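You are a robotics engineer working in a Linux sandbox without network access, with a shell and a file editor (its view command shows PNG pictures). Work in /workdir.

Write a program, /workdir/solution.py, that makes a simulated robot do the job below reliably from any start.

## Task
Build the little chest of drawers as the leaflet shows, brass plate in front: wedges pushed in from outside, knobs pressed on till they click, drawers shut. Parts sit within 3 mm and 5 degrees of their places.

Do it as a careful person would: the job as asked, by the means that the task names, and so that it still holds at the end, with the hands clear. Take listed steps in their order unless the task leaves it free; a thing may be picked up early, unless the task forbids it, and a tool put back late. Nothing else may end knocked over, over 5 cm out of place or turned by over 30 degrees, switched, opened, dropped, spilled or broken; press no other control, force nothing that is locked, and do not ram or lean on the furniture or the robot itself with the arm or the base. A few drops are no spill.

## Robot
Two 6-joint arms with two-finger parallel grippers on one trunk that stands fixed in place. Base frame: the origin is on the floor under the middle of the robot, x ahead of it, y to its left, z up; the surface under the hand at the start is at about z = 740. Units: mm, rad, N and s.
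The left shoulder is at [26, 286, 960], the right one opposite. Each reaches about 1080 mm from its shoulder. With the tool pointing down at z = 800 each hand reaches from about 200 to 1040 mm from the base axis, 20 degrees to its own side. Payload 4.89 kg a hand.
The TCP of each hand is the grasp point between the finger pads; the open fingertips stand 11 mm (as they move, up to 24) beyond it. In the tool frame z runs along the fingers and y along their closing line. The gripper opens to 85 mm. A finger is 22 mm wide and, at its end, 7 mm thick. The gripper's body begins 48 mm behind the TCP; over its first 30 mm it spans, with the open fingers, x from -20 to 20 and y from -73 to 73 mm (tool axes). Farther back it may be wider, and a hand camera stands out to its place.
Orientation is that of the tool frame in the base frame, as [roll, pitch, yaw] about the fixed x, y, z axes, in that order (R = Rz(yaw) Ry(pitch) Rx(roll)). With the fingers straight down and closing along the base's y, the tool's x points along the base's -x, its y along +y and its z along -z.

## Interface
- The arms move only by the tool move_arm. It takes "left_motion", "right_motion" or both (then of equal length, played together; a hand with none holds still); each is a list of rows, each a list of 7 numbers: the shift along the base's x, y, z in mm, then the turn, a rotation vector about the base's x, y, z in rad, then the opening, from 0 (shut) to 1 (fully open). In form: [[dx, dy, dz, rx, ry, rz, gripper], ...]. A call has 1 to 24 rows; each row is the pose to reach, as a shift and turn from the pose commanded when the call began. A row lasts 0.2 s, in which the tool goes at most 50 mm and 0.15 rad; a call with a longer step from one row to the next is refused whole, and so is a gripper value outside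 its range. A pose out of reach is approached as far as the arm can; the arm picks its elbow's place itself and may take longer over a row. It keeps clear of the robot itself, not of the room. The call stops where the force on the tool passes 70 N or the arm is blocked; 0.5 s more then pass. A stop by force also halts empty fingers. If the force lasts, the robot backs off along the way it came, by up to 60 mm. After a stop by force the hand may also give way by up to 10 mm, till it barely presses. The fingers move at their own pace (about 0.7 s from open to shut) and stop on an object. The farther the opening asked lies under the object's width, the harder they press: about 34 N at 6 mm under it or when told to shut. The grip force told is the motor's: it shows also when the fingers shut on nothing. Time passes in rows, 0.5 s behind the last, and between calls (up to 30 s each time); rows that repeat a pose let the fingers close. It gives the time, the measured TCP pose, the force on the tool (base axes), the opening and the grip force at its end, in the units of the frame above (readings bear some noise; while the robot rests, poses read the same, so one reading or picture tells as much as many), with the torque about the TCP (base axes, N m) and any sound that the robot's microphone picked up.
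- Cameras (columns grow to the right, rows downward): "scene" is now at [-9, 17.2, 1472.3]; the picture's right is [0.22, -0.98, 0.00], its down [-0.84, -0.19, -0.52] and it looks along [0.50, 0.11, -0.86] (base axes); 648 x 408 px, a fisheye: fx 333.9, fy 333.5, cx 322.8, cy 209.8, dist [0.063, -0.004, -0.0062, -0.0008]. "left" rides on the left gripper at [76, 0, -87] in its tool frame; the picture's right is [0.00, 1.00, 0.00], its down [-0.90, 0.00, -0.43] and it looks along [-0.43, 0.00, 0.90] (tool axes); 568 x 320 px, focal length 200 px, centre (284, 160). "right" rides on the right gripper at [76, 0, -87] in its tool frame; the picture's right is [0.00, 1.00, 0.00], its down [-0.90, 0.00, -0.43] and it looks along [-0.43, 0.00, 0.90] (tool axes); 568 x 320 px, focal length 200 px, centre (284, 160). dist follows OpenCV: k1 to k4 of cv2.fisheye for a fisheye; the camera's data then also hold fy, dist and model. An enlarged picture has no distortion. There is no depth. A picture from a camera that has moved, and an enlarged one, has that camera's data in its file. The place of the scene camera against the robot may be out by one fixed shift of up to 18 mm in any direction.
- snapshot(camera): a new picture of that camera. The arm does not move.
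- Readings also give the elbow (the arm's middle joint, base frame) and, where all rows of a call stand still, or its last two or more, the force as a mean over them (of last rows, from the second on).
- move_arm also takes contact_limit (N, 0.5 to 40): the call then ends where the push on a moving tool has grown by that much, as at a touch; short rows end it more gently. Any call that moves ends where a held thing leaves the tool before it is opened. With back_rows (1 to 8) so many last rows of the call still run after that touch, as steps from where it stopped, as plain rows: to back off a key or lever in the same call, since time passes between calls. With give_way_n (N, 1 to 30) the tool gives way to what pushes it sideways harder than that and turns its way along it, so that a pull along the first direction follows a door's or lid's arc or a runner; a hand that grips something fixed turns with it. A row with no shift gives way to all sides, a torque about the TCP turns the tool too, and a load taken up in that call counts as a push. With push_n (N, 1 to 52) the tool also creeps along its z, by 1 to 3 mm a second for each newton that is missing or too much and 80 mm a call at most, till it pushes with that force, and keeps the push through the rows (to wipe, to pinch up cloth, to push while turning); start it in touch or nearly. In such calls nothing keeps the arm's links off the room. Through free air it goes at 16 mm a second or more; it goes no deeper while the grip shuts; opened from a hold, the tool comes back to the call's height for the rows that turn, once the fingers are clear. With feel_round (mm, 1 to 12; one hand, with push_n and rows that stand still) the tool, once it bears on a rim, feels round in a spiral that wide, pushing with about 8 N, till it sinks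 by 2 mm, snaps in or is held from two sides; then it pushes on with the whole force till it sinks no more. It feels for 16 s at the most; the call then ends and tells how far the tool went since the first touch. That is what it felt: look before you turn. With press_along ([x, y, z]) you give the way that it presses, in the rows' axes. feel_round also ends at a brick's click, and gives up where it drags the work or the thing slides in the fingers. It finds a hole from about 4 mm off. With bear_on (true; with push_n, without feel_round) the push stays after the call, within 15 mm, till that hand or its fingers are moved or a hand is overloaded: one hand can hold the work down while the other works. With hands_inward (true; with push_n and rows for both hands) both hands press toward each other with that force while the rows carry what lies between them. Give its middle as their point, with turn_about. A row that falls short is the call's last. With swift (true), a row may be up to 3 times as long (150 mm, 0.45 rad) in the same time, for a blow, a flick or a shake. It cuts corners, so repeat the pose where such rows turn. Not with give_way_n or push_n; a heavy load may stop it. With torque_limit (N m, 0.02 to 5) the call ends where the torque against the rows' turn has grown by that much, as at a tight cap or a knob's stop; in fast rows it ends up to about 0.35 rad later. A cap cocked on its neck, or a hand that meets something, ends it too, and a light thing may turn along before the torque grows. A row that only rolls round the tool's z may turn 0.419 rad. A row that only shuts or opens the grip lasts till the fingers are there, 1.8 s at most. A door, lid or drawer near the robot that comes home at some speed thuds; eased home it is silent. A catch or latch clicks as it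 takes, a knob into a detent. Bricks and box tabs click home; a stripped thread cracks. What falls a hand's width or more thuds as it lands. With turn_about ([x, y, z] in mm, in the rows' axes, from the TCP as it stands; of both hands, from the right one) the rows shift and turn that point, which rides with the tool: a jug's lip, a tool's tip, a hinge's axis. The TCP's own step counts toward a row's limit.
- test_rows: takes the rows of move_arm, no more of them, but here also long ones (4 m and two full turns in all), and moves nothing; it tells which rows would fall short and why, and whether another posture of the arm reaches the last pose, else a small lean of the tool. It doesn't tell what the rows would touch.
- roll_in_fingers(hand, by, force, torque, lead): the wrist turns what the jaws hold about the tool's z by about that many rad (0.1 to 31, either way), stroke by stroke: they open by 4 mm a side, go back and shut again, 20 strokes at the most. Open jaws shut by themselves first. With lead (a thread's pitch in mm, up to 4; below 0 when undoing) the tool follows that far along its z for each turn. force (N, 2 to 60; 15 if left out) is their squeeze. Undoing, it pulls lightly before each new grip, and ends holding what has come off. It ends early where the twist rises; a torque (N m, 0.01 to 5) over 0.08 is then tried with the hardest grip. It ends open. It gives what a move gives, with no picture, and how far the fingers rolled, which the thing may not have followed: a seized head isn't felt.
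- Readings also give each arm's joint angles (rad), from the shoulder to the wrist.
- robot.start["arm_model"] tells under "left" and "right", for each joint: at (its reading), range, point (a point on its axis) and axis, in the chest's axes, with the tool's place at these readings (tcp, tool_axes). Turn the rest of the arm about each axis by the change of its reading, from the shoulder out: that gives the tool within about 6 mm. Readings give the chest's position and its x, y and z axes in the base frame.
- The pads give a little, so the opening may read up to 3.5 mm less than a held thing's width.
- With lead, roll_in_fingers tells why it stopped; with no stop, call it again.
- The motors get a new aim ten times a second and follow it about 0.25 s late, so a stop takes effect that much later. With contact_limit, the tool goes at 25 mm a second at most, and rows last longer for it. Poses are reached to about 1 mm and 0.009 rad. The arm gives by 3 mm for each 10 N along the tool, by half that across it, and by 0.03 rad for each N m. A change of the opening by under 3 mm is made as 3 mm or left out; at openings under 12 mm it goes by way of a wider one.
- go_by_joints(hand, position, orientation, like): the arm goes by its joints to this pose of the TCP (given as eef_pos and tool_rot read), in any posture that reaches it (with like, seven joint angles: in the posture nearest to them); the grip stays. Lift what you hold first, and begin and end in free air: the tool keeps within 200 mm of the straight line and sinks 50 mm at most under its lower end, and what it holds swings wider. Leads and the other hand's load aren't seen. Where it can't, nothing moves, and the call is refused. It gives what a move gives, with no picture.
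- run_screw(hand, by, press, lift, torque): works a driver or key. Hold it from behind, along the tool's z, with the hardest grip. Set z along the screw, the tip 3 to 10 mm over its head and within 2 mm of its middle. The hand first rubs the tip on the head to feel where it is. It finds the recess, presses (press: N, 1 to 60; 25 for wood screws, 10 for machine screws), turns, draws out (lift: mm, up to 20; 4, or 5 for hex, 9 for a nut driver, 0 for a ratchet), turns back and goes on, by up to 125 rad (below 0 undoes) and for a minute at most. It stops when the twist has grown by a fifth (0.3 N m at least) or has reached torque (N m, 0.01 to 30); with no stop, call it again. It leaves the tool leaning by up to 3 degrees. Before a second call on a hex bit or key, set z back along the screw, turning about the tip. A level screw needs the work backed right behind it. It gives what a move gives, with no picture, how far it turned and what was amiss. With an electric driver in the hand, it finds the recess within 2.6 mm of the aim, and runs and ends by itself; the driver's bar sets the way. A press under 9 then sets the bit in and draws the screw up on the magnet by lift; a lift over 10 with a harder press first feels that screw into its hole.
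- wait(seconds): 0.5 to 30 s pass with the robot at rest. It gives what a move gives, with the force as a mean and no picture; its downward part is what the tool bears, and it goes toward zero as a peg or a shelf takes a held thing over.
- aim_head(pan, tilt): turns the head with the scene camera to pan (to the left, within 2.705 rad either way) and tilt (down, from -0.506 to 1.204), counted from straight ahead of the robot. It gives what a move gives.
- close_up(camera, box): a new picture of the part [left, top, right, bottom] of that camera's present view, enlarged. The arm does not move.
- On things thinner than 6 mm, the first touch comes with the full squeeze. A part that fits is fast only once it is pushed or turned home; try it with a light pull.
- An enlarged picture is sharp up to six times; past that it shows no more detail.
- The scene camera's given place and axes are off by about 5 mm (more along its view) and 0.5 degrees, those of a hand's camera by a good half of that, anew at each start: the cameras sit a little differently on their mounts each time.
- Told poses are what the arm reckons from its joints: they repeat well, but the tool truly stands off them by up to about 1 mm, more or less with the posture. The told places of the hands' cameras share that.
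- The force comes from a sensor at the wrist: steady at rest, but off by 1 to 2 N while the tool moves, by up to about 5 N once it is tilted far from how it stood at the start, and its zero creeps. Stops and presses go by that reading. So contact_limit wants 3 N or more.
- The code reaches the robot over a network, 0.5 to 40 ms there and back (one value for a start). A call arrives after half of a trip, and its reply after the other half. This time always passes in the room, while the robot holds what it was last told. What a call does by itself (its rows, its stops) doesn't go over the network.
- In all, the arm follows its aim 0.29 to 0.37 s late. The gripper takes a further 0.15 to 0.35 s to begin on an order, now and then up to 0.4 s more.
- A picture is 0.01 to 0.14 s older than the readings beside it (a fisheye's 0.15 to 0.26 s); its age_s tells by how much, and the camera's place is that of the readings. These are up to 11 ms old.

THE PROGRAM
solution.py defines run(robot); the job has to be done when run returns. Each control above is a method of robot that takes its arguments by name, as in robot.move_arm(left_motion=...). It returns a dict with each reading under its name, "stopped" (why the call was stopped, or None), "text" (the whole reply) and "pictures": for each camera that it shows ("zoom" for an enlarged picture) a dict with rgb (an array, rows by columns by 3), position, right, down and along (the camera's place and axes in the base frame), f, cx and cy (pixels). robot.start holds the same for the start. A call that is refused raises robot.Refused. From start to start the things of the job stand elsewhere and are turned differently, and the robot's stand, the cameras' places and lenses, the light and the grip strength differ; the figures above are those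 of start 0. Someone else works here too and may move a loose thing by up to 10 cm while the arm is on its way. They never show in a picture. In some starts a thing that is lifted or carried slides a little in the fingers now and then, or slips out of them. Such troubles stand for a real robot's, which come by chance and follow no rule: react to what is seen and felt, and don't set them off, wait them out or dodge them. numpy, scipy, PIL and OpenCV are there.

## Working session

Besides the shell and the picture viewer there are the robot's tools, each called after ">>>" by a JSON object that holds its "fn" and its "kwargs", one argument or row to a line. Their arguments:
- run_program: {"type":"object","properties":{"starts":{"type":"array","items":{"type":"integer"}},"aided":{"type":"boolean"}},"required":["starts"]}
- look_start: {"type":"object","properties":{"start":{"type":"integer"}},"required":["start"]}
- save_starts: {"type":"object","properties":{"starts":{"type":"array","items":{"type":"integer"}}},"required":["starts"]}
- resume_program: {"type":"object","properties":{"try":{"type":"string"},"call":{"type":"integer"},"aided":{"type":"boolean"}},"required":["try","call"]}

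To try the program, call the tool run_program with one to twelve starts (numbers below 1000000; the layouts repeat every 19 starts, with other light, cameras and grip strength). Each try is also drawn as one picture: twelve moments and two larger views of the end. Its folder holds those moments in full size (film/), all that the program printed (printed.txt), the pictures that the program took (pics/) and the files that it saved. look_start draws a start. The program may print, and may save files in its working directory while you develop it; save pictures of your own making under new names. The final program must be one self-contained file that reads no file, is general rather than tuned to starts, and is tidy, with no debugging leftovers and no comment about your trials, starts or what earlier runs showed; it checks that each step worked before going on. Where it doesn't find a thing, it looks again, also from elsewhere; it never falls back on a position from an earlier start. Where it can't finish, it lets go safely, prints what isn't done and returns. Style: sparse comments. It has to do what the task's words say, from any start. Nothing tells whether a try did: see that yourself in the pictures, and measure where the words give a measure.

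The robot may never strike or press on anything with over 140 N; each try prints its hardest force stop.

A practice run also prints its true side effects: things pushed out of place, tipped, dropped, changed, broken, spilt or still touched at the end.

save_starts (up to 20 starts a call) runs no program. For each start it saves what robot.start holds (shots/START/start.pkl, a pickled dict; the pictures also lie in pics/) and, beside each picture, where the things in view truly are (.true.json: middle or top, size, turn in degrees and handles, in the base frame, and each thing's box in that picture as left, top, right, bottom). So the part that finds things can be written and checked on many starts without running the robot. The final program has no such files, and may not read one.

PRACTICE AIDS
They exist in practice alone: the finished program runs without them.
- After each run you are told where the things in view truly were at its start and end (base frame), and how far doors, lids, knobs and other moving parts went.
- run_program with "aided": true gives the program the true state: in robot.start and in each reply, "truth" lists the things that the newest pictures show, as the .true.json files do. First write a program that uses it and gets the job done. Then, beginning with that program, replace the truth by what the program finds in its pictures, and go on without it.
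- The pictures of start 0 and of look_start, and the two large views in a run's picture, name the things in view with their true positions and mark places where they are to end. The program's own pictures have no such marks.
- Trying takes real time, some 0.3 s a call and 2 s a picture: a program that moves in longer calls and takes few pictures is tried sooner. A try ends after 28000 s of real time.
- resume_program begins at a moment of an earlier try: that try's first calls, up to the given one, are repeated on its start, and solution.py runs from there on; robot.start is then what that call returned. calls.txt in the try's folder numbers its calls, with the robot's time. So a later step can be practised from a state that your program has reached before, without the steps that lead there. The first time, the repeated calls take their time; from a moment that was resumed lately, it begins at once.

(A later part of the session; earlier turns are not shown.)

```bash
cd /workdir && ls -la . src dev && wc -l src/* && cat src/a_base.py src/a_dev.py src/b_shapes.py src/c_parts.py
```

```text
.:
total 116
drwxr-xr-x  9 agent agent  4096 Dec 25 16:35 .
drwxr-xr-x 22 root  root   4096 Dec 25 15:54 ..
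drwxr-xr-x  2 agent agent  4096 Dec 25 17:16 data
drwxr-xr-x  2 agent agent  4096 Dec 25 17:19 dev
drwxr-xr-x  2 agent agent  4096 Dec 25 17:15 pics
drwxr-xr-x 26 agent agent  4096 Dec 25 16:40 runs
drwxr-xr-x 21 agent agent  4096 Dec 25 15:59 shots
-rw-r--r--  1 agent agent 79628 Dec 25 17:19 solution.py
drwxr-xr-x  2 agent agent  4096 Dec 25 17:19 src
drwxr-xr-x  3 agent agent  4096 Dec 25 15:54 start0

dev:
total 88
drwxr-xr-x 2 agent agent 4096 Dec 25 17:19 .
drwxr-xr-x 9 agent agent 4096 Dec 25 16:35 ..
-rw-r--r-- 1 agent agent  300 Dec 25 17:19 build.py
-rw-r--r-- 1 agent agent  773 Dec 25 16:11 lib.py
-rw-r--r-- 1 agent agent 2185 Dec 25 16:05 mini.py
-rw-r--r-- 1 agent agent  705 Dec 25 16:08 mont.py
-rw-r--r-- 1 agent agent  278 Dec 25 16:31 off_left0.pkl
-rw-r--r-- 1 agent agent  278 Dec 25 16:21 off_right0.pkl
-rw-r--r-- 1 agent agent  847 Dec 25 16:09 ortho.py
-rw-r--r-- 1 agent agent  876 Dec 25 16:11 t1.py
-rw-r--r-- 1 agent agent  447 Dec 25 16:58 t10.py
-rw-r--r-- 1 agent agent 2153 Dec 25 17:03 t11.py
-rw-r--r-- 1 agent agent 2561 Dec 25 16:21 t2.py
-rw-r--r-- 1 agent agent 4173 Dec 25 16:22 t3.py
-rw-r--r-- 1 agent agent  283 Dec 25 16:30 t4.py
-rw-r--r-- 1 agent agent 1128 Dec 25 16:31 t5.py
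-rw-r--r-- 1 agent agent 1247 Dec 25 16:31 t6.py
-rw-r--r-- 1 agent agent  571 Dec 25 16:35 t7.py
-rw-r--r-- 1 agent agent  319 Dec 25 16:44 t8.py
-rw-r--r-- 1 agent agent 1500 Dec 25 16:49 t9.py
-rw-r--r-- 1 agent agent  611 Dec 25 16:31 truth.py

src:
total 112
drwxr-xr-x 2 agent agent  4096 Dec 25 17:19 .
drwxr-xr-x 9 agent agent  4096 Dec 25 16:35 ..
-rw-r--r-- 1 agent agent  2150 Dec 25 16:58 a_base.py
-rw-r--r-- 1 agent agent  3712 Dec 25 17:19 a_dev.py
-rw-r--r-- 1 agent agent  6422 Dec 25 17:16 b_shapes.py
-rw-r--r-- 1 agent agent  4485 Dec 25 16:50 c_parts.py
-rw-r--r-- 1 agent agent  9996 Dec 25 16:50 d_vision.py
-rw-r--r-- 1 agent agent 13388 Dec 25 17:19 e_find.py
-rw-r--r-- 1 agent agent  8864 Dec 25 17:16 f_arm.py
-rw-r--r-- 1 agent agent  5164 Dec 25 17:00 g_hand.py
-rw-r--r-- 1 agent agent  8921 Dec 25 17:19 h_grasp.py
-rw-r--r-- 1 agent agent 16526 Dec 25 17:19 i_job.py
   85 src/a_base.py
   82 src/a_dev.py
  138 src/b_shapes.py
   76 src/c_parts.py
  195 src/d_vision.py
  249 src/e_find.py
  155 src/f_arm.py
  120 src/g_hand.py
  151 src/h_grasp.py
  324 src/i_job.py
 1575 total
"""Builds the little chest of drawers: plinth, sides, partition, back, cover, wedges, shelves, drawers, knobs."""
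import collections
import functools
import itertools

import cv2
import numpy as np
from scipy import fft
from scipy.optimize import least_squares
from scipy.spatial import ConvexHull
from scipy.spatial.distance import cdist
from scipy.spatial.transform import Rotation

X, Y, Z = np.eye(3)
TABLE = 740.0
rad = np.radians


class Failed(Exception):
    """A step that did not work."""


# ---------------------------------------------------------------- poses (4 x 4, mm)

def shift(x=0.0, y=0.0, z=0.0):
    pose = np.eye(4)
    pose[:3, 3] = x, y, z
    return pose


def turn(axis, degrees):
    pose = np.eye(4)
    pose[:3, :3] = Rotation.from_rotvec(np.asarray(axis, float) * rad(degrees)).as_matrix()
    return pose


def inv(pose):
    back = np.eye(4)
    back[:3, :3] = pose[:3, :3].T
    back[:3, 3] = -pose[:3, :3].T @ pose[:3, 3]
    return back


def place(pose, points):
    return np.asarray(points, float) @ pose[:3, :3].T + pose[:3, 3]


def moved(pose, step):
    """The pose after a shift and a turn about its own origin, both in base axes."""
    new = pose.copy()
    new[:3, :3] = Rotation.from_rotvec(step[3:]).as_matrix() @ pose[:3, :3]
    new[:3, 3] += step[:3]
    return new


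def step_between(a, b):
    return np.r_[b[:3, 3] - a[:3, 3], Rotation.from_matrix(b[:3, :3] @ a[:3, :3].T).as_rotvec()]


def gap_between(a, b):
    """Distance in mm and angle in degrees."""
    step = step_between(a, b)
    return np.linalg.norm(step[:3]), np.degrees(np.linalg.norm(step[3:]))


def raised(pose, height):
    return shift(z=height) @ pose


def heading_of(vector):
    return np.degrees(np.arctan2(vector[1], vector[0]))


def wrapped(degrees, period=360.0):
    return (degrees + period / 2) % period - period / 2


def unit(vectors):
    return vectors / np.maximum(np.linalg.norm(vectors, axis=-1, keepdims=True), 1e-9)


def pointing(heading=0.0, tilt=0.0):
    """Tool turn: fingers down, leaning by tilt towards the heading, the camera behind them."""
    return turn(Z, heading) @ turn(Y, 180 - tilt)



import pickle, time, os, sys, re
NOTES = True
RESUME = None
CALLS = [0]
np.set_printoptions(precision=2, suppress=True, linewidth=200)
T0 = time.time()


def note(*words):
    if NOTES:
        print(*[round(float(w), 2) if isinstance(w, (float, np.floating)) else w for w in words], flush=True)


def count_call():
    CALLS[0] += 1


def heard(reply):
    for line in reply['text'].split('\n'):
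        if re.search('sound|heard|click|thud|crack', line):
            note('  HEARD', line[:150])
    if reply['stopped'] and 'as much as was asked' not in reply['stopped']:
        note('  STOPPED', reply['stopped'][:200])


def show(name, view, items):
    os.makedirs('seen', exist_ok=True)
    scale = 2 if view.size[0] < 700 else 1
    im = cv2.resize((255 * (view.rgb / 255.) ** .75).astype(np.uint8), None, fx=scale, fy=scale, interpolation=cv2.INTER_CUBIC)
    for k, (shape, pose) in enumerate(items):
        if view.shows(place(pose, shape.corners), border=-100).any():
            px = visible_edges(view, shape, pose, [o for j, o in enumerate(items) if j != k])[1]
            for u, v in px:
                cv2.circle(im, (int((u * scale - .5) * 16), int((v * scale - .5) * 16)), 12, [(0, 255, 255), (255, 255, 0), (255, 0, 255), (0, 255, 0)][k % 4], -1, cv2.LINE_AA, 4)
    cv2.putText(im, f'{CALLS[0]} {name}', (8, 30), 0, 1, (255, 255, 255), 2)
    cv2.imwrite(f"seen/{CALLS[0]:04d}_{name.replace(' ', '_')}.jpg", im[..., ::-1])


def checkpoint(job):
    note(f'== call {CALLS[0]} clock {job.link.readings["clock"]} real {time.time() - T0:.0f}:', job.steps[0][0])
    state = dict(readings=job.link.readings, drift=job.drift, steps=len(job.steps), calls=CALLS[0],
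                 table=vars(job.scene.table), things=[(t.kind, t.pose) for t in job.scene.things], wanted=dict(job.scene.wanted),
                 built=[([k for k in SHAPES if SHAPES[k] is s][0], p) for s, p in job.scene.built],
                 hands=[dict(lens=h.lens, tint=h.tint, aim=h.aim, opening=h.opening) for h in job.hands])
    pickle.dump(state, open(f'state{CALLS[0]}.pkl', 'wb'))


def restored(robot):
    if RESUME is None:
        pickle.dump({k: v for k, v in robot.start.items() if k != 'truth'}, open('start.pkl', 'wb'))
        return None
    folder = os.path.dirname(RESUME)
    state, start = pickle.load(open(RESUME, 'rb')), pickle.load(open(folder + '/start.pkl', 'rb'))
    pickle.dump(start, open('start.pkl', 'wb'))
    job = Job(type('R', (), dict(start=start)))
    job.link.robot, job.link.readings, job.drift, job.drift_known = robot, state['readings'], state['drift'], True
    job.steps, CALLS[0] = PLACES[len(PLACES) - state['steps']:], state['calls']
    scene = job.scene
    scene.table = Table.__new__(Table)
    vars(scene.table).update(state['table'])
    scene.things, scene.wanted = [Thing(*t) for t in state['things']], collections.Counter(state['wanted'])
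    scene.built = [(SHAPES[k], p) for k, p in state['built']]
    if len(scene.built) > 1:
        scene.chest_shape = job.chest.shape = Group(scene.built)
    for h, d in zip(job.hands, state['hands']):
        vars(h).update(d)
    return job


def probe(job, hand, tool, way, fitting):
    d = job.chest.pose[:3, :3] @ way
    hand.glide(hand.corrected(tool(min(fitting.run, 8))), pace=3, contact_limit=8)
    f0 = hand.reading('ft_force')
    for i in range(22):
        hand.follow([shift(*d) @ hand.aim])
        f = (hand.reading('ft_force') - f0) @ job.chest.pose[:3, :3]
        note('   probe', (hand.pose - tool(0))[:3, 3] @ job.chest.pose[:3, :3], f, job.other(hand).reading('ft_force') @ job.chest.pose[:3, :3])
        if -f @ way > fitting.force:
            break
    hand.follow([shift(*-3 * d) @ hand.aim])

# ---------------------------------------------------------------- shapes

def box(x, y, z):
    return np.array(list(itertools.product(x, y, z)), float)


def both(half):
    return -half, half


def hull(*corners):
    return np.vstack(corners)


def ring(radius, z, count=16):
    angles = np.arange(count) * 2 * np.pi / count
    return np.c_[radius * np.cos(angles), radius * np.sin(angles), np.full(count, z)]


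def cut(size, *holes):
    """A box less some boxes, as a list of boxes."""
    pieces = [np.array(size, float)]
    for hole in np.array(holes, float):
        kept = []
        for piece in pieces:
            if (hole[:, 0] >= piece[:, 1]).any() or (hole[:, 1] <= piece[:, 0]).any():
                kept.append(piece)
                continue
            for axis, end in itertools.product((2, 1, 0), (0, 1)):
                if piece[axis, 0] < hole[axis, end] < piece[axis, 1]:
                    slab = piece.copy()
                    slab[axis, 1 - end] = piece[axis, end] = hole[axis, end]
                    kept.append(slab)
        pieces = kept
    return [box(*piece) for piece in pieces]


class Body:
    """A union of convex solids."""

    def __init__(self, solids):
        self._measure(solids)
        planes = [np.unique(ConvexHull(solid).equations.round(6), axis=0) for solid in solids]
        most = max(map(len, planes))
        self.planes = np.array([p[np.arange(most) % len(p)] for p in planes])
        self.pieces = [(own, solid.min(0)[:, None], solid.max(0)[:, None]) for own, solid in zip(planes, solids)]

    def _measure(self, solids):
        self.solids = solids
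        self.corners = np.vstack(solids)
        self.middle = (self.corners.min(0) + self.corners.max(0)) / 2
        self.radius = np.linalg.norm(self.corners - self.middle, axis=1).max()

    def depth(self, points):
        """How far inside the points lie; below zero they are at least that far outside."""
        return -(self.planes[..., :3] @ points.T + self.planes[..., 3:]).max(1).min(0)

    def gap_to(self, points, enough):
        """How near the points (one a column) come, told up to the gap that is enough."""
        for planes, low, high in self.pieces:
            near = points[:, ((points > low - enough) & (points < high + enough)).all(0)]
            if near.size:
                enough = min(enough, (planes[:, :3] @ near + planes[:, 3:]).max(0).min())
            if enough < 0:
                break
        return enough

    def hides(self, points, eye, margin=-0.005):
        """Which of the points the body, grown by the margin, hides from the eye."""
        hidden = np.linalg.norm(np.cross(unit(points - eye), self.middle - eye), axis=1) < self.radius + 2 * abs(margin)
        start = self.planes[..., :3] @ points[hidden].T + self.planes[..., 3:] - margin
        rate = self.planes[..., :3] @ (eye - points[hidden]).T
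        rate[np.abs(rate) < 1e-9] = 1e-9
        crossing = -start / rate
        enter = np.where(rate < 0, crossing, 0).max(1)
        leave = np.where(rate > 0, crossing, 1).min(1)
        hidden[hidden] = (np.maximum(enter, 0) < np.minimum(leave, 1)).any(0)
        return hidden


class Shape(Body):
    """A body with points sampled along its edges and over its faces."""

    def __init__(self, solids, spacing=2.0):
        super().__init__(solids)
        hulls = [ConvexHull(solid) for solid in solids]
        self._sample_edges(hulls, spacing)
        self._sample_faces(hulls, 2.5 * spacing)
        self.cloud = np.vstack([self.points[::2], self.skin])

    def _sample_edges(self, hulls, spacing):
        found = []
        for h in hulls:
            for face, others in enumerate(h.neighbors):
                for other in others[others > face]:
                    n1, n2 = h.equations[[face, other], :3]
                    if n1 @ n2 < 0.9999:
                        a, b = h.points[np.intersect1d(h.simplices[face], h.simplices[other])]
                        count = max(1, round(1.4 * (np.linalg.norm(b - a) / spacing) ** 0.8))
                        found += [(a + (b - a) * (i + 0.5) / count, unit(b - a), n1, n2) for i in range(count)]
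        points, along, n1, n2 = np.array(found).transpose(1, 0, 2)
        angles = (np.arange(24) + 0.5) * np.pi / 12
        around = np.cos(angles)[:, None, None] * n1 + np.sin(angles)[:, None, None] * np.cross(along, n1)
        filled = np.mean([self.depth(points + 0.05 * side + 0.01 * along) > -1e-4 for side in around], axis=0)
        keep = np.flatnonzero((np.abs(filled - 0.5) > 0.02) & (filled < 0.98))
        keep = keep[np.unique(points[keep].round(1), axis=0, return_index=True)[1]]
        self.points, self.along, self.n1, self.n2 = points[keep], along[keep], n1[keep], n2[keep]
        self.soft = np.abs(filled[keep] - 0.5) < 0.1

    def _sample_faces(self, hulls, spacing):
        triangles = np.vstack([h.points[h.simplices] for h in hulls])
        normals = np.vstack([h.equations[:, :3] for h in hulls])
        areas = np.linalg.norm(np.cross(*(triangles[:, 1:] - triangles[:, :1]).transpose(1, 0, 2)), axis=1) / 2
        random = np.random.default_rng(0)
        chosen = random.choice(len(areas), int(areas.sum() / spacing ** 2) + 20, p=areas / areas.sum())
        points = np.einsum('nk,nkd->nd', random.dirichlet(np.ones(3), len(chosen)), triangles[chosen])
        self.skin = points[self.depth(points + 0.1 * normals[chosen]) < 0]


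class Group(Body):
    """Several shapes at fixed poses to each other."""

    def __init__(self, members):
        self._measure([place(pose, solid) for shape, pose in members for solid in shape.solids])
        self.members = [(shape, inv(pose)) for shape, pose in members]
        for name in ('points', 'skin', 'cloud'):
            setattr(self, name, np.vstack([place(pose, getattr(shape, name)) for shape, pose in members]))
        for name in ('along', 'n1', 'n2'):
            setattr(self, name, np.vstack([getattr(shape, name) @ pose[:3, :3].T for shape, pose in members]))
        self.soft = np.concatenate([shape.soft for shape, _ in members])
        self.cloud = self.cloud[np.unique(self.cloud // 3, axis=0, return_index=True)[1]]

    def hides(self, points, eye, margin=-0.005):
        hidden = np.zeros(len(points), bool)
        for shape, back in self.members:
            hidden[~hidden] = shape.hides(place(back, points[~hidden]), place(back, eye), margin)
        return hidden

# ---------------------------------------------------------------- the parts
# Axes as in the finished chest: x to the right, y to the back, z up, from the middle of the plinth's top.

HEIGHT = 81.2
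SHELF_LEVEL = 36.45
FRONT = -46.0
SHELF_GROOVE = (both(50), (SHELF_LEVEL, 45.15))
BACK_GROOVE = (35.0, 41.7)


def tenon(half):
    return hull(box(both(6), both(half), (-12.8, 0)), box(both(4.8), both(half - 1.2), (-14,)))


def side_solids(inward):
    groove = sorted((2.5 * inward, 7 * inward))
    return (cut((both(6), both(46), (0, HEIGHT)), (groove, *SHELF_GROOVE), (groove, BACK_GROOVE, (-1, 90)))
            + cut((both(6), both(18), (HEIGHT, 111)), (both(7), both(4.3), (93.2, 102.1)))
            + [hull(box(both(6), both(18), (111,)), box(both(4), both(16), (114,))), tenon(25)])


SOLIDS = {
    'plinth': cut((both(92), both(56), (-18, 0)), ((-70.3, -57.7), both(25.3), (-15, 1)), ((57.7, 70.3), both(25.3), (-15, 1)),
                  (both(6.3), (-26.3, 14.3), (-15, 1)), (both(62), BACK_GROOVE, (-4, 1))),
    'left side': side_solids(1),
    'right side': side_solids(-1),
    'partition': cut((both(6), both(40), (0, HEIGHT)), ((2.5, 7), *SHELF_GROOVE), ((-7, -2.5), *SHELF_GROOVE)) + [tenon(20)],
    'back': [hull(box(both(61), both(3), (-2.8, 81)), box(both(59.8), both(1.8), (-4,)))],
    'cover': cut((both(96), both(56), (0, 12)), ((-70.4, -57.6), both(18.4), (-1, 13)), ((57.6, 70.4), both(18.4), (-1, 13)))
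    + [hull(box(both(26), both(8), (12, 29.4)), box(both(20), both(8), (34,)))],
    'wedge': [hull(box((-22, -8), both(6.4), (0.6, 13.4)), box((-21.4, -8.6), both(7), (0.6, 13.4)), box((-21.4, -8.6), both(6.4), (0, 14))),
              hull(box((-8.3,), both(4), (0, 9.45)), box((17.8,), both(4), (0, 7.55)), box((22,), both(2.6), (1, 6)))],
    'shelf': [hull(box(both(29.15), both(38.7), (0, 8)), box(both(27.9), both(40), (1.25, 6.75)))],
    'drawer': cut((both(25.45), (-40, 38), (0, 35.9)), (both(21.5), (-28, 35.2), (4.2, 40)))
    + [hull(box(both(25.45), (38,), (0, 35.9)), box(both(24.4), (40,), (1, 34.9)))],
    'knob': [hull(ring(2, -8), ring(3, -6), ring(3, 0)), hull(ring(5.5, 0), ring(4.5, 5.5)),
             hull(ring(4.5, 5.5), ring(7.5, 8.6), ring(7.5, 16.5), ring(5, 18))],
    'rack': [box(both(85), (-50, 100), (-22, 0))],
    'knob block': [box(both(34), both(34), (-18, 0))],
    'leaflet': [hull(box(both(210), (0, 3), (0,)), box(both(210), (139, 142), (265,))), box(both(210), (1, 193), (0, 2))],
}
SPACING = {'wedge': 0.8, 'knob': 0.7, 'drawer': 1.5, 'leaflet': 6.0}
SHAPES = {kind: Shape(solids, SPACING.get(kind, 2.0)) for kind, solids in SOLIDS.items()}


# Where each part belongs, in the order of the leaflet, and the way along which it goes in.
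PLACES = [
    ('left side', shift(-64), -Z), ('right side', shift(64), -Z), ('partition', shift(y=-6), -Z),
    ('back', shift(y=38.35), -Z), ('cover', shift(z=HEIGHT), -Z),
    ('wedge', shift(-71.5, 0, HEIGHT + 12), X), ('wedge', shift(71.5, 0, HEIGHT + 12) @ turn(Z, 180), -X),
    *(('shelf', shift(x, FRONT + 40, SHELF_LEVEL), Y) for x in both(32)),
    *(('drawer', shift(x, FRONT + 40, z), Y) for z in (SHELF_LEVEL + 8, 0) for x in both(32)),
    *(('knob', shift(x, FRONT, z + 18.3) @ turn(X, 90), Y) for z in (0, SHELF_LEVEL + 8) for x in both(32)),
]
IN_RACK = {'left side': shift(-60, 0, 1), 'right side': shift(60, 0, 1), 'partition': shift(z=1), 'back': shift(0, 82, -12)}
IN_BLOCK = [shift(x, y) for x in both(19) for y in both(19)]
PERIOD = {'cover': 180, 'shelf': 180, 'knob block': 90}
COLOUR = {'plinth': 'dark', 'cover': 'dark', 'knob': 'dark', 'left side': 'red', 'right side': 'red', 'partition': 'red',
          'shelf': 'red', 'back': 'pale', 'wedge': 'pale', 'drawer': 'pale', 'rack': 'blond', 'knob block': 'blond',
          'leaflet': 'white'}

# The turns in which a part may lie on the table, the usual one first.
LEVEL, ON_FACES = np.eye(4), [turn(Y, 90), turn(Y, -90)]
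RESTS = {
    'left side': ON_FACES, 'right side': ON_FACES, 'partition': ON_FACES[:1], 'back': [turn(X, 90)],
    'wedge': [LEVEL, turn(X, 90), turn(X, -90), turn(X, 180), turn(Y, -90)],
    'drawer': [LEVEL, *ON_FACES, turn(X, 90), turn(X, -90), turn(X, 180)],
    'knob': [turn(X, 76), turn(X, 90), turn(X, 180)],
}


def resting(shape, rest):
    """The shape turned so, lying on the table with its middle over the origin."""
    middle = place(rest, shape.middle)
    return shift(-middle[0], -middle[1], TABLE - place(rest, shape.corners)[:, 2].min()) @ rest
```

```bash
cd /workdir && cat src/h_grasp.py src/i_job.py
```

```text
# ---------------------------------------------------------------- grasps

class Hold:
    """A way to pinch a part: along an axis through a point, which lies so deep in the pads and so far off their middle."""

    def __init__(self, point, axis, width, depths, slides=(0,), play=10.0, cost=0.0):
        self.width, self.opening = width, min(width + play, SPAN)
        self.body = gripper(round(width + 3.2, 1), self.opening)
        self.tips = box(both(11), both(width / 2), (fingertip(width),))
        grips, costs = [], []
        for closing, angle in itertools.product((axis, -axis), range(0, 360, 5)):
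            along = place(turn(axis, angle), np.roll(np.abs(axis), 1))
            frame = shift(*point)
            frame[:3, :3] = np.c_[np.cross(closing, along), closing, along]
            for depth, slide in itertools.product(depths, slides):
                grips.append(frame @ shift(-slide, 0, depth - fingertip(width)))
                costs.append(cost + 0.2 * abs(depth - depths[0]) + 0.05 * abs(slide))
        self.grips, self.costs = np.array(grips), np.array(costs)


SIDE_HOLDS = [Hold((0, 0, 102), X, 12, (14, 9)), Hold((0, 0, 100), Y, 36, (4, 1, -2), (0, -4, 4), cost=4)]
HOLDS = {
    'plinth': [Hold((x, -1, 0), X, 51.4, (6,), play=5.6) for x in both(32)],
    'left side': SIDE_HOLDS,
    'right side': SIDE_HOLDS,
    'partition': [Hold((0, 0, 70), X, 12, (12, 7)), Hold((0, 0, 68), Y, 80, (4, 1, -2), (0, -4, 4), cost=4)],
    'back': [Hold((x, 0, 71), Y, 6, (12, 7), play=12) for x in both(32)],
    'cover': [Hold((0, 0, 24), Y, 16, (9, 6, 3), play=14)],
    'wedge': [Hold((-15, 0, 7), Y, 14, (4.5, 3, 1.5), (0, -3, 3, -5, 5))],
    'shelf': [Hold((0, -27, 4), X, 58.3, (3.3, 2.3, 1.3, 0.3), play=9)],
    'drawer': [Hold((0, -27, 24), X, 50.9, (8, 3, 0), play=9)],
    'knob': [Hold((0, 0, 12.5), X, 15, (7, 5.5, 4, 2.5), (0, -2, 2, -4, 4, -6, 6), play=8)],
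}

# Turns that leave a part as it was.
ALIKE = collections.defaultdict(lambda: [LEVEL], {
    'partition': [LEVEL, turn(Z, 180)], 'back': [LEVEL, turn(Z, 180)], 'cover': [LEVEL, turn(Z, 180)],
    'shelf': [a @ b for a in (LEVEL, turn(Z, 180)) for b in (LEVEL, shift(z=8) @ turn(Y, 180))],
    'knob': [turn(Z, angle) for angle in range(0, 360, 15)],
})

# How a part goes in: the last stretch, on which it is guided; how far short of home the fingers let it go;
# the lean of the tool towards the chest; the play above its bed; the most force it needs.
Fitting = collections.namedtuple('Fitting', 'run short lean play force')
FITTINGS = {
    'left side': Fitting(14, 0, 0, 0, 12), 'right side': Fitting(14, 0, 0, 0, 12), 'partition': Fitting(14, 0, 0, 0, 12),
    'back': Fitting(85.2, 0, 0, 0, 12), 'cover': Fitting(32.8, 0, 0, 0, 14), 'wedge': Fitting(20.5, 0, 15, 0.6, 20),
    'shelf': Fitting(80, 38, 10, 0.35, 6), 'drawer': Fitting(90, 42, 20, 0.35, 6), 'knob': Fitting(8, 0, 40, 0, 30),
}
HOVER = 45.0

Plan = collections.namedtuple('Plan', 'hand thing hold grip alike goal cost')


def backed(tool, distance):
    return tool @ shift(z=-distance)


def grasp_plan(scene, hands, things, goals, way, lean=0, run=0, barred=()):
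    """The cheapest way for one of the hands to take one of the things and bring it to one of the goals, or None.

    Things map to a cost of their own. Going in at a goal takes a run along the way."""
    kind, goals, options = next(iter(things)).kind, np.array(goals), []
    for hand, hold in itertools.product(hands, HOLDS[kind]):
        puts = Posture(hand.shoulder, goals[:, None] @ hold.grips)
        if way[2] < -0.5:
            off = puts.tilt / 25
        else:
            wish = pointing(heading_of(way), lean)[:3, :3]
            off = np.degrees(np.arccos(np.clip(((puts.tools[..., :3, :3] * wish).sum((-1, -2)) - 1) / 2, -1, 1))) / 12
        put_costs = puts.strain() + np.where(off < 3, off ** 2, np.inf)
        usable = np.flatnonzero(np.isfinite(put_costs.min(0)))
        for thing, bias in things.items():
            picks = Posture(hand.shoulder, (thing.pose @ np.array(ALIKE[kind]))[:, None] @ hold.grips[usable])
            pick_costs = picks.strain() + (picks.tilt / 45) ** 2 + bias + 3 * barred.count((hand, thing))
            pick_costs[(picks.tools[..., 2, :3] @ hold.tips.T).min(-1) + picks.tools[..., 2, 3] < TABLE + 0.5] = np.inf
            totals = hold.costs[usable] + pick_costs.min(0) + put_costs[:, usable].min(0)
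            options += [(totals[k], hand, thing, hold, usable[k], pick_costs[:, k], put_costs[:, usable[k]])
                        for k in np.flatnonzero(np.isfinite(totals))]

    @functools.lru_cache(None)
    def room(hand, without):
        return Room(hand, scene.table, scene.besides(without))

    @functools.lru_cache(None)
    def can_put(hand, thing, hold, i, goal):
        tool = goals[goal] @ hold.grips[i]
        return all(room(hand, thing).clears(pose, hold.body) for pose in (tool, shift(*-way * (run + 15)) @ tool, backed(tool, 30)))

    def can_pick(hand, thing, hold, i, alike):
        tool = thing.pose @ ALIKE[kind][alike] @ hold.grips[i]
        return all(room(hand, None).clears(pose, hold.body) for pose in (tool, backed(tool, 15), backed(tool, HOVER), raised(tool, 30)))

    def first(costs, most, fits):
        return next((k for k in np.argsort(costs)[:most] if np.isfinite(costs[k]) and fits(k)), None)

    best = None
    for total, hand, thing, hold, i, pick_costs, put_costs in sorted(options, key=lambda option: option[0])[:2000]:
        if best and total > best.cost - 0.5:
            break
        goal = first(put_costs, 2, functools.partial(can_put, hand, thing, hold, i))
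        alike = None if goal is None else first(pick_costs, 12, functools.partial(can_pick, hand, thing, hold, i))
        if alike is not None and (not best or hold.costs[i] + pick_costs[alike] + put_costs[goal] < best.cost):
            best = Plan(hand, thing, hold, hold.grips[i], ALIKE[kind][alike], goal, hold.costs[i] + pick_costs[alike] + put_costs[goal])
    return best


def distances(thing, spots, heading, *areas):
    """How far the thing is from rectangles (middle, half size) laid at each of the spots."""
    points = place(thing.pose, thing.shape.points[::1 + len(thing.shape.points) // 100])
    local = place(turn(Z, -heading), points[None] - spots[:, None])[..., :2]
    return [np.linalg.norm((np.abs(local - middle) - half).clip(0), axis=2).min(1) for middle, half in areas]


def best_site(scene, hands):
    """Where the chest stands with its front towards the robot and room to work, and the parts that are in the way there."""
    chest = scene.all('plinth')[0]
    spots = box(np.arange(500, 800, 12), np.arange(-160, 340, 12), (TABLE + 18,))
    tools = [(0, shift(-90, 0, 115) @ pointing(0, 15)), (0, shift(64, 0, 180) @ pointing(90)),
             (1, shift(90, 0, 115) @ pointing(180, 15)), (1, shift(-32, -70, 30) @ pointing(90, 42)),
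             (1, shift(-32, -90, 80) @ pointing(90, 10))]
    upright = [shift(x, 0, 30) @ pointing(heading) for x in both(32) for heading in both(90)]
    best = np.inf, None, []
    for heading in np.arange(min(heading_of(scene.table.pose[:3, 0]), -90) - 10, -64, 7.5):
        sites = np.array([shift(*spot) for spot in spots]) @ turn(Z, heading)
        cost = 0.002 * np.linalg.norm(spots - chest.pose[:3, 3], axis=1)
        cost += sum(Posture(hands[side].shoulder, sites @ tool).strain() for side, tool in tools)
        cost += np.min([Posture(hand.shoulder, chest.pose @ grip).strain() + Posture(hand.shoulder, sites @ grip).strain()
                        for hand in hands for grip in upright], axis=0)
        for corners, least in ((box(both(96), both(56), (0,)), 25), (box(both(60), (-140,), (0,)), -200)):
            margin = scene.table.margin(spots[:, None] + place(turn(Z, heading), corners)).min(1)
            cost += np.where(margin > least, 2 * np.exp(-margin.clip(-40) / 40), np.inf)
        hindrances = {}
        for thing in scene.things:
            if thing is not chest:
                beside, ahead = distances(thing, spots, heading, ((0, 0), (96, 56)), ((0, -120), (65, 65)))
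                weight, reach = {'leaflet': (5, 45), 'cover': (2, 20)}.get(thing.kind, (4, 25))
                hindrance = np.where(beside > 10, weight * np.exp(-beside / reach), np.inf)
                hindrance += {'cover': 0, 'drawer': 2, 'wedge': 0.5}.get(thing.kind, 6) * np.exp(-ahead / 15)
                if thing.kind in ('drawer', 'wedge', 'shelf', 'cover'):
                    hindrances[thing] = hindrance
                    hindrance = hindrance.clip(max=3)
                cost += hindrance
        i = cost.argmin()
        if cost[i] < best[0]:
            best = cost[i], sites[i], [thing for thing, hindrance in hindrances.items() if hindrance[i] > 3]
    note('site', best[0], [t.kind for t in best[2]])
    if best[1] is None:
        raise Failed('there is no room for the chest')
    return best[1:]

# ---------------------------------------------------------------- the job

def swollen(thing, margin):
    """Corners of the thing's box, grown sideways."""
    corners = place(thing.pose, thing.shape.corners)
    return (corners[:, None] + box(both(margin), both(margin), (0,))).reshape(-1, 3)


class Job:
    def __init__(self, robot):
        self.link = Link(robot)
        self.hands = [Hand(self.link, name) for name in ('left', 'right')]
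        self.scene = Scene()
        self.drift, self.drift_known = np.zeros(3), False
        self.steps = list(PLACES)
        self.barred = []

    @property
    def chest(self):
        if not self.scene.all('plinth'):
            raise Failed('the plinth is not to be seen')
        return self.scene.all('plinth')[0]

    def other(self, hand):
        return self.hands[hand is self.hands[0]]

    # ---- getting about

    def room(self, hand, *without):
        return Room(hand, self.scene.table, self.scene.besides(*without), self.other(hand).balls())

    def travel(self, hand, pose, opening=None):
        widths = sorted(round(width) for width in (hand.width, hand.width if opening is None else opening))
        hand.follow(self.room(hand).path(hand.aim, pose, gripper(*widths), hand.load) + [pose], opening)

    def park(self, hand):
        rest = shift(360, np.sign(hand.shoulder[1]) * 450, 1100) @ pointing()
        if gap_between(hand.pose, rest)[0] > 10:
            self.travel(hand, rest)

    def call_up(self, hand):
        self.park(self.other(hand))
        if hand.lens is None:
            self.calibrate(hand)

    # ---- looking

    def overview(self):
        """Brings what is known up to date from the head's camera."""
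        for hand in self.hands:
            self.park(hand)
        self.link.call('aim_head', pan=0.0, tilt=0.9)
        self.link.call('wait', seconds=0.5)
        view = View(stitched([self.link.close_up('scene', (left, top, left + 190, top + 190))
                              for left in (138, 318) for top in (25, 205)]))
        view.pose = shift(*self.drift) @ view.pose
        view.colours = Colours(view, table_tint(view.rgb))
        if self.scene.table is None:
            rough = Scene(Table(view))
            rough.find_leaflet(view)
            for pose in rough.search(view, 'plinth', rise=15):
                self.drift[2] = TABLE + 18 - Fit([view], SHAPES['plinth'], pose, leeway((30, 30, 30), (0, 0, 2)), search=False).pose[2, 3]
            view.pose = shift(*self.drift) @ view.pose
            self.scene.table = Table(view)
        self.scene.review(view)
        self.scene.discover(view)
        show('overview', view, self.scene.besides())
        note('missing', {k: self.scene.missing(k) for k in self.scene.wanted if self.scene.missing(k)})

    def viewpoint(self, hand, point, heading, tilt, distance):
        """A free tool pose near the one wished for from which the camera sees the point."""
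        room, ahead = self.room(hand), heading_of(point - hand.shoulder)
        for farther, lean, aside in itertools.product((0, 50), (tilt, tilt - 15, tilt + 15), (0, 20, -20, 45, -45)):
            tool = pointing(ahead + heading + aside, lean)
            sight = place(tool @ turn(Y, -17), Z)
            tool = shift(*(point - (distance + farther) * sight - place(tool, hand.mount[:3, 3]))) @ tool
            if room.gap(tool, hand.body) > 15 and Posture(hand.shoulder, tool).strain() < 2:
                return tool
        return None

    def calibrate(self, hand):
        """Finds how the hand's camera sits on its mount, from several views of the plinth."""
        chest, sightings = self.chest, []
        for wish in ((0, 5, 290), (-95, 15, 230), (0, 30, 220), (95, 15, 230)):
            tool = self.viewpoint(hand, chest.middle, *wish)
            if tool is None:
                continue
            self.travel(hand, tool)
            slack = 6 if self.drift_known else 25
            view = hand.look(swollen(chest, slack + 5))
            fit = Fit([view], chest.shape, chest.pose, leeway((slack, slack, 4), (1, 1, 3)), self.scene.besides(chest))
            show('calibrate', view, [(chest.shape, fit.pose)])
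            if self.scene.sureness(view, chest, fit) < 0.5:
                raise Failed('the plinth is not where it was')
            if not self.drift_known:
                self.drift[:2], self.drift_known = (fit.pose - chest.pose)[:2, 3], True
                for thing in self.scene.things + [self.scene.table]:
                    thing.pose = shift(*self.drift[:2]) @ thing.pose
            sightings.append((view, fit))
        if len(sightings) < 2:
            raise Failed(f'the {hand.name} hand cannot get a view of the plinth')
        hand.lens, chest.pose = calibrated(sightings, [2, 2, 2, 0.005, 0.005, 0.005])
        note('lens', hand.name, len(sightings), step_between(LEVEL, hand.lens) * [1, 1, 1, 57, 57, 57], chest.pose[:3, 3])

    def locate(self, view, thing, spread, others=None):
        """Takes the thing's pose from the view."""
        others = self.scene.besides(thing) if others is None else others
        fit = Fit([view], thing.shape, thing.pose, spread, others)
        sureness = self.scene.sureness(view, thing, fit, others)
        note('  locate', thing.kind, sureness, fit.count, step_between(thing.pose, fit.pose) * [1, 1, 1, 57, 57, 57])
        if sureness < 0.4:
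            show('lost ' + thing.kind, view, [(thing.shape, fit.pose)])
            raise Failed(f'the {thing.kind} is not where it was')
        thing.pose = fit.pose

    def inspect(self, hand, thing):
        view = hand.look(swollen(thing, 30))
        spin = (0.3, 0.3, 0 if thing.kind == 'knob' and thing.pose[2, 2] > 0.9 else 8)
        self.locate(view, thing, leeway((7, 7, 1.5), spin))
        self.scene.touch_up(view, thing)
        show('inspect ' + thing.kind, view, self.scene.besides())

    def examine(self, hand, slot):
        """Measures the held part against the fingers, and the chest, in one picture."""
        thing, chest = hand.thing, self.chest
        near = place(chest.pose @ slot, thing.shape.corners)
        around = place(chest.pose, chest.shape.points)
        around = around[cdist(around, near).min(1) < 45]
        view = hand.look(np.vstack([place(hand.pose @ hand.grip, thing.shape.corners), near, around]))
        thing.pose = view.tool @ hand.grip
        self.locate(view, thing, leeway((3, 0.7, 3), (0.7, 4, 0.7), view.tool), self.scene.besides())
        hand.grip = inv(view.tool) @ thing.pose
        self.locate(view, chest, leeway((4, 4, 1.5), (0.3, 0.3, 2)), self.scene.besides(chest) + [(thing.shape, thing.pose)])
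        show('examine ' + thing.kind, view, [(thing.shape, thing.pose), (chest.shape, chest.pose)])

    # ---- handling

    def take(self, plan):
        hand, thing, hold = plan.hand, plan.thing, plan.hold
        note('take', thing.kind, hand.name, plan.cost, thing.pose[:3, 3])
        self.call_up(hand)
        self.travel(hand, backed(thing.pose @ plan.alike @ plan.grip, HOVER), hold.opening)
        self.inspect(hand, thing)
        tool = thing.pose @ plan.alike @ plan.grip
        if self.room(hand).body_gap(hold.body, tool) < 0.3:
            raise Failed(f'the fingers have no room at the {thing.kind}')
        hand.settle(backed(tool, 22), 0.6)
        hand.glide(hand.corrected(tool), pace=5, contact_limit=6)
        note('  at grasp', step_between(tool, hand.pose)[:3], hand.reading('ft_force'))
        if gap_between(hand.pose, tool)[0] > 2.5:
            hand.glide(backed(tool, HOVER))
            raise Failed(f'the fingers met something on their way to the {thing.kind}')
        hand.hold = hold
        hand.set_fingers(max(hold.width - 8, 0))
        note('  width', hand.width, hand.reading('ft_force'))
        if not hand.holds():
            raise Failed(f'the fingers missed the {thing.kind}')
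        lag = place(inv(hand.pose), tool[:3, 3]) * (1, 0, 1)
        hand.thing, hand.grip = thing, shift(*lag) @ inv(plan.grip)
        self.scene.remove(thing)
        hand.glide(raised(hand.aim, 30), pace=10)

    def let_go(self, hand):
        thing, thing.pose = hand.thing, hand.pose @ hand.grip
        hand.thing = None
        self.scene.add(thing)
        hand.set_fingers(hand.hold.opening)
        hand.glide(backed(hand.aim, HOVER), pace=12)

    def set_down(self, hand, pose):
        thing = hand.thing
        self.travel(hand, raised(pose @ inv(hand.grip), 25))
        hand.glide(raised(pose @ inv(hand.grip), -3), pace=4, contact_limit=6)
        note('  down', (hand.pose @ hand.grip)[2, 3] - pose[2, 3], hand.reading('ft_force'))
        self.let_go(hand)
        thing.pose = pose
        self.inspect(hand, thing)

    def bring(self, thing, poses):
        plan = grasp_plan(self.scene, self.hands, {thing: 0}, poses, -Z, barred=self.barred)
        if plan is None:
            raise Failed(f'there is no way to move the {thing.kind}')
        self.take(plan)
        self.set_down(plan.hand, poses[plan.goal])

    def free_spots(self, thing, *taken):
        """Spots on the table with the most room round them, within reach of both hands."""
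        spots = box(np.arange(330, 800, 15), np.arange(-400, 400, 15), (TABLE,))
        spots = spots[self.scene.table.margin(spots) > thing.shape.radius + 20]
        points = np.vstack([place(pose, shape.points[::8]) for shape, pose in self.scene.besides(thing) + list(taken)])
        room = cdist(spots[:, :2], points[:, :2]).min(1) - thing.shape.radius
        reach = np.max([np.linalg.norm((spots - hand.shoulder)[:, :2], axis=1) for hand in self.hands], axis=0)
        cost = 4 * np.exp(-room / 30) + np.exp((reach - 860) / 50) + 0.003 * np.linalg.norm(spots - thing.middle, axis=1)
        return spots[[i for i in np.argsort(cost) if room[i] > 8]]

    def site_plinth(self):
        self.call_up(min(self.hands, key=lambda hand: np.linalg.norm(hand.shoulder - self.chest.middle)))
        site, in_the_way = best_site(self.scene, self.hands)
        note('site at', site[:3, 3], heading_of(site[:3, 0]))
        for thing in in_the_way:
            spot = self.free_spots(thing, (SHAPES['cover'], site), (SHAPES['cover'], site @ shift(y=-110)))[0]
            self.bring(thing, [shift(*(spot - thing.middle)[:2]) @ thing.pose])
        self.bring(self.chest, [site])

    def steady(self, hand, passing):
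        """Holds the chest down by its handle, clear of the other hand's poses."""
        other, top = self.other(hand), self.chest.pose @ shift(z=HEIGHT + 34)
        busy = np.vstack([Posture(other.shoulder, pose).balls(other.width) for pose in passing])
        room, options = Room(hand, self.scene.table, self.scene.besides(), busy), []
        for heading, tilt, spin in itertools.product(range(0, 360, 30), (0, 20, 35), range(0, 360, 90)):
            tool = pointing(heading, tilt) @ turn(Z, spin)
            tips = place(tool, box(both(11), both(7), (fingertip(0),)))
            tool = shift(*top[:3, 3] - tips[tips[:, 2] < tips[:, 2].min() + 0.1].mean(0)) @ tool
            posture = Posture(hand.shoulder, tool)
            if posture.possible:
                options.append((posture.strain() + (tilt / 30) ** 2 + 8 * np.exp(-ball_gap(posture.balls(0), busy) / 25), tool))
        tool = next((tool for _, tool in sorted(options, key=lambda option: option[0])
                     if room.gap(raised(tool, 8), gripper(0, 0)) > 6), None)
        if tool is None:
            raise Failed('there is no room to hold the chest')
        self.travel(hand, raised(tool, 18), 0)
        hand.glide(raised(tool, -5), pace=4, contact_limit=6)
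        hand.follow([hand.aim] * 12, push_n=32, press_along=[0.0, 0.0, -1.0], bear_on=True)
        note('  steady', step_between(tool, hand.pose)[:3], hand.reading('ft_force'), Posture(hand.shoulder, tool).tilt)

    def insert(self, hand, slot, way):
        kind = hand.thing.kind
        fitting, helper = FITTINGS[kind], self.other(hand)

        def tool(short):
            return self.chest.pose @ shift(*(Z * fitting.play - way * short)) @ slot @ inv(hand.grip)

        self.travel(hand, tool(fitting.run + 14))
        if fitting.force > 15:
            self.steady(helper, [tool(fitting.run + 14), tool(-3), backed(tool(0), HOVER)])
        for attempt in range(3):
            self.examine(hand, slot)
            hand.settle(tool(fitting.run + 2))
            note('  entry', place(inv(self.chest.pose), hand.pose[:3, 3]) - place(inv(self.chest.pose), tool(fitting.run + 2)[:3, 3]))
            if fitting.force > 15:
                probe(self, hand, tool, way, fitting)
            else:
                hand.glide(hand.corrected(tool(fitting.short or -1.5)), pace=3, contact_limit=fitting.force)
            left = place(inv(self.chest.pose), tool(fitting.short)[:3, 3]) - place(inv(self.chest.pose), hand.pose[:3, 3])
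            note('  left', left, hand.reading('ft_force'))
            if left @ way < 1.5:
                break
            hand.glide(tool(fitting.run + 14), pace=6)
        else:
            raise Failed(f'the {kind} does not go in')
        self.let_go(hand)
        if fitting.force > 15:
            helper.glide(raised(helper.pose, 30), pace=10)

    def push_home(self, hand, thing, slot):
        """Pushes a shelf or drawer the rest of its way with the shut fingertips."""
        height = 4 if thing.kind == 'shelf' else 26 if slot[2, 3] < 1 else 12
        out = -place(inv(self.chest.pose @ slot), thing.middle)[1]

        def tool(short, tilt):
            face = shift(slot[0, 3], FRONT - short, slot[2, 3] + height)
            return self.chest.pose @ face @ pointing(90, tilt) @ shift(11, 0, -fingertip(0))

        room = self.room(hand, thing)
        tilt = next((tilt for tilt in (42, 35, 50, 28) if all(room.clears(tool(short, tilt), gripper(0, 0)) for short in (3, out + 15))), None)
        if tilt is None:
            raise Failed(f'there is no room to push the {thing.kind}')
        self.travel(hand, tool(out + 15, tilt), 0)
        hand.glide(hand.corrected(tool(-0.8, tilt)), pace=4, contact_limit=8)
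        note('  pushed', place(inv(self.chest.pose), hand.pose[:3, 3]) - place(inv(self.chest.pose), tool(0, tilt)[:3, 3]), hand.reading('ft_force'))
        thing.pose = self.chest.pose @ slot
        hand.glide(backed(hand.aim, HOVER), pace=12)

    def verify(self, hand, thing, slot, way):
        """How far the part sits from its place, in the chest's axes."""
        chest = self.chest
        view = hand.look(swollen(thing, 45))
        self.locate(view, chest, leeway((5, 5, 1.5), (0.3, 0.3, 2)))
        self.locate(view, thing, leeway(1.5 + 5 * np.abs(way), (1, 1, 1), chest.pose))
        show('verify ' + thing.kind, view, [(thing.shape, thing.pose), (chest.shape, chest.pose)])
        step = step_between(slot, inv(chest.pose) @ thing.pose)
        note('  sits', step * [1, 1, 1, 57, 57, 57])
        return step

    def mount(self, kind, slot, way):
        fitting, direction = FITTINGS[kind], self.chest.pose[:3, :3] @ way
        slots = [slot @ alike for alike in ALIKE[kind]]
        hands = [self.hands[int(way[0] < 0)]] if kind == 'wedge' else self.hands
        things = {thing: -5.0 * (kind == 'knob' and thing.pose[2, 2] < 0.9) for thing in self.scene.all(kind)}
        if not things:
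            raise Failed(f'no {kind} is to be seen')
        goals = [shift(*-direction * fitting.short) @ self.chest.pose @ one for one in slots]
        plan = grasp_plan(self.scene, hands, things, goals, direction, fitting.lean, fitting.run - fitting.short, self.barred)
        if plan is None:
            raise Failed(f'there is no way to take the {kind}')
        hand, thing = plan.hand, plan.thing
        self.take(plan)
        hand.grip = hand.grip @ inv(ALIKE[kind][plan.goal])
        self.insert(hand, slot, way)
        if fitting.short:
            self.verify(hand, thing, shift(*-way * fitting.short) @ slot, way)
            self.push_home(hand, thing, slot)
        self.verify(hand, thing, slot, way)
        self.scene.build_in(thing, slot)

    def build(self):
        if not self.scene.things:
            self.overview()
            self.site_plinth()
        while self.steps:
            checkpoint(self)
            self.mount(*self.steps[0])
            self.steps.pop(0)
        for hand in self.hands:
            self.park(hand)


def run(robot):
    job = restored(robot) or Job(robot)
    try:
        job.build()
    except Failed as trouble:
        print('Not done:', trouble)
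```

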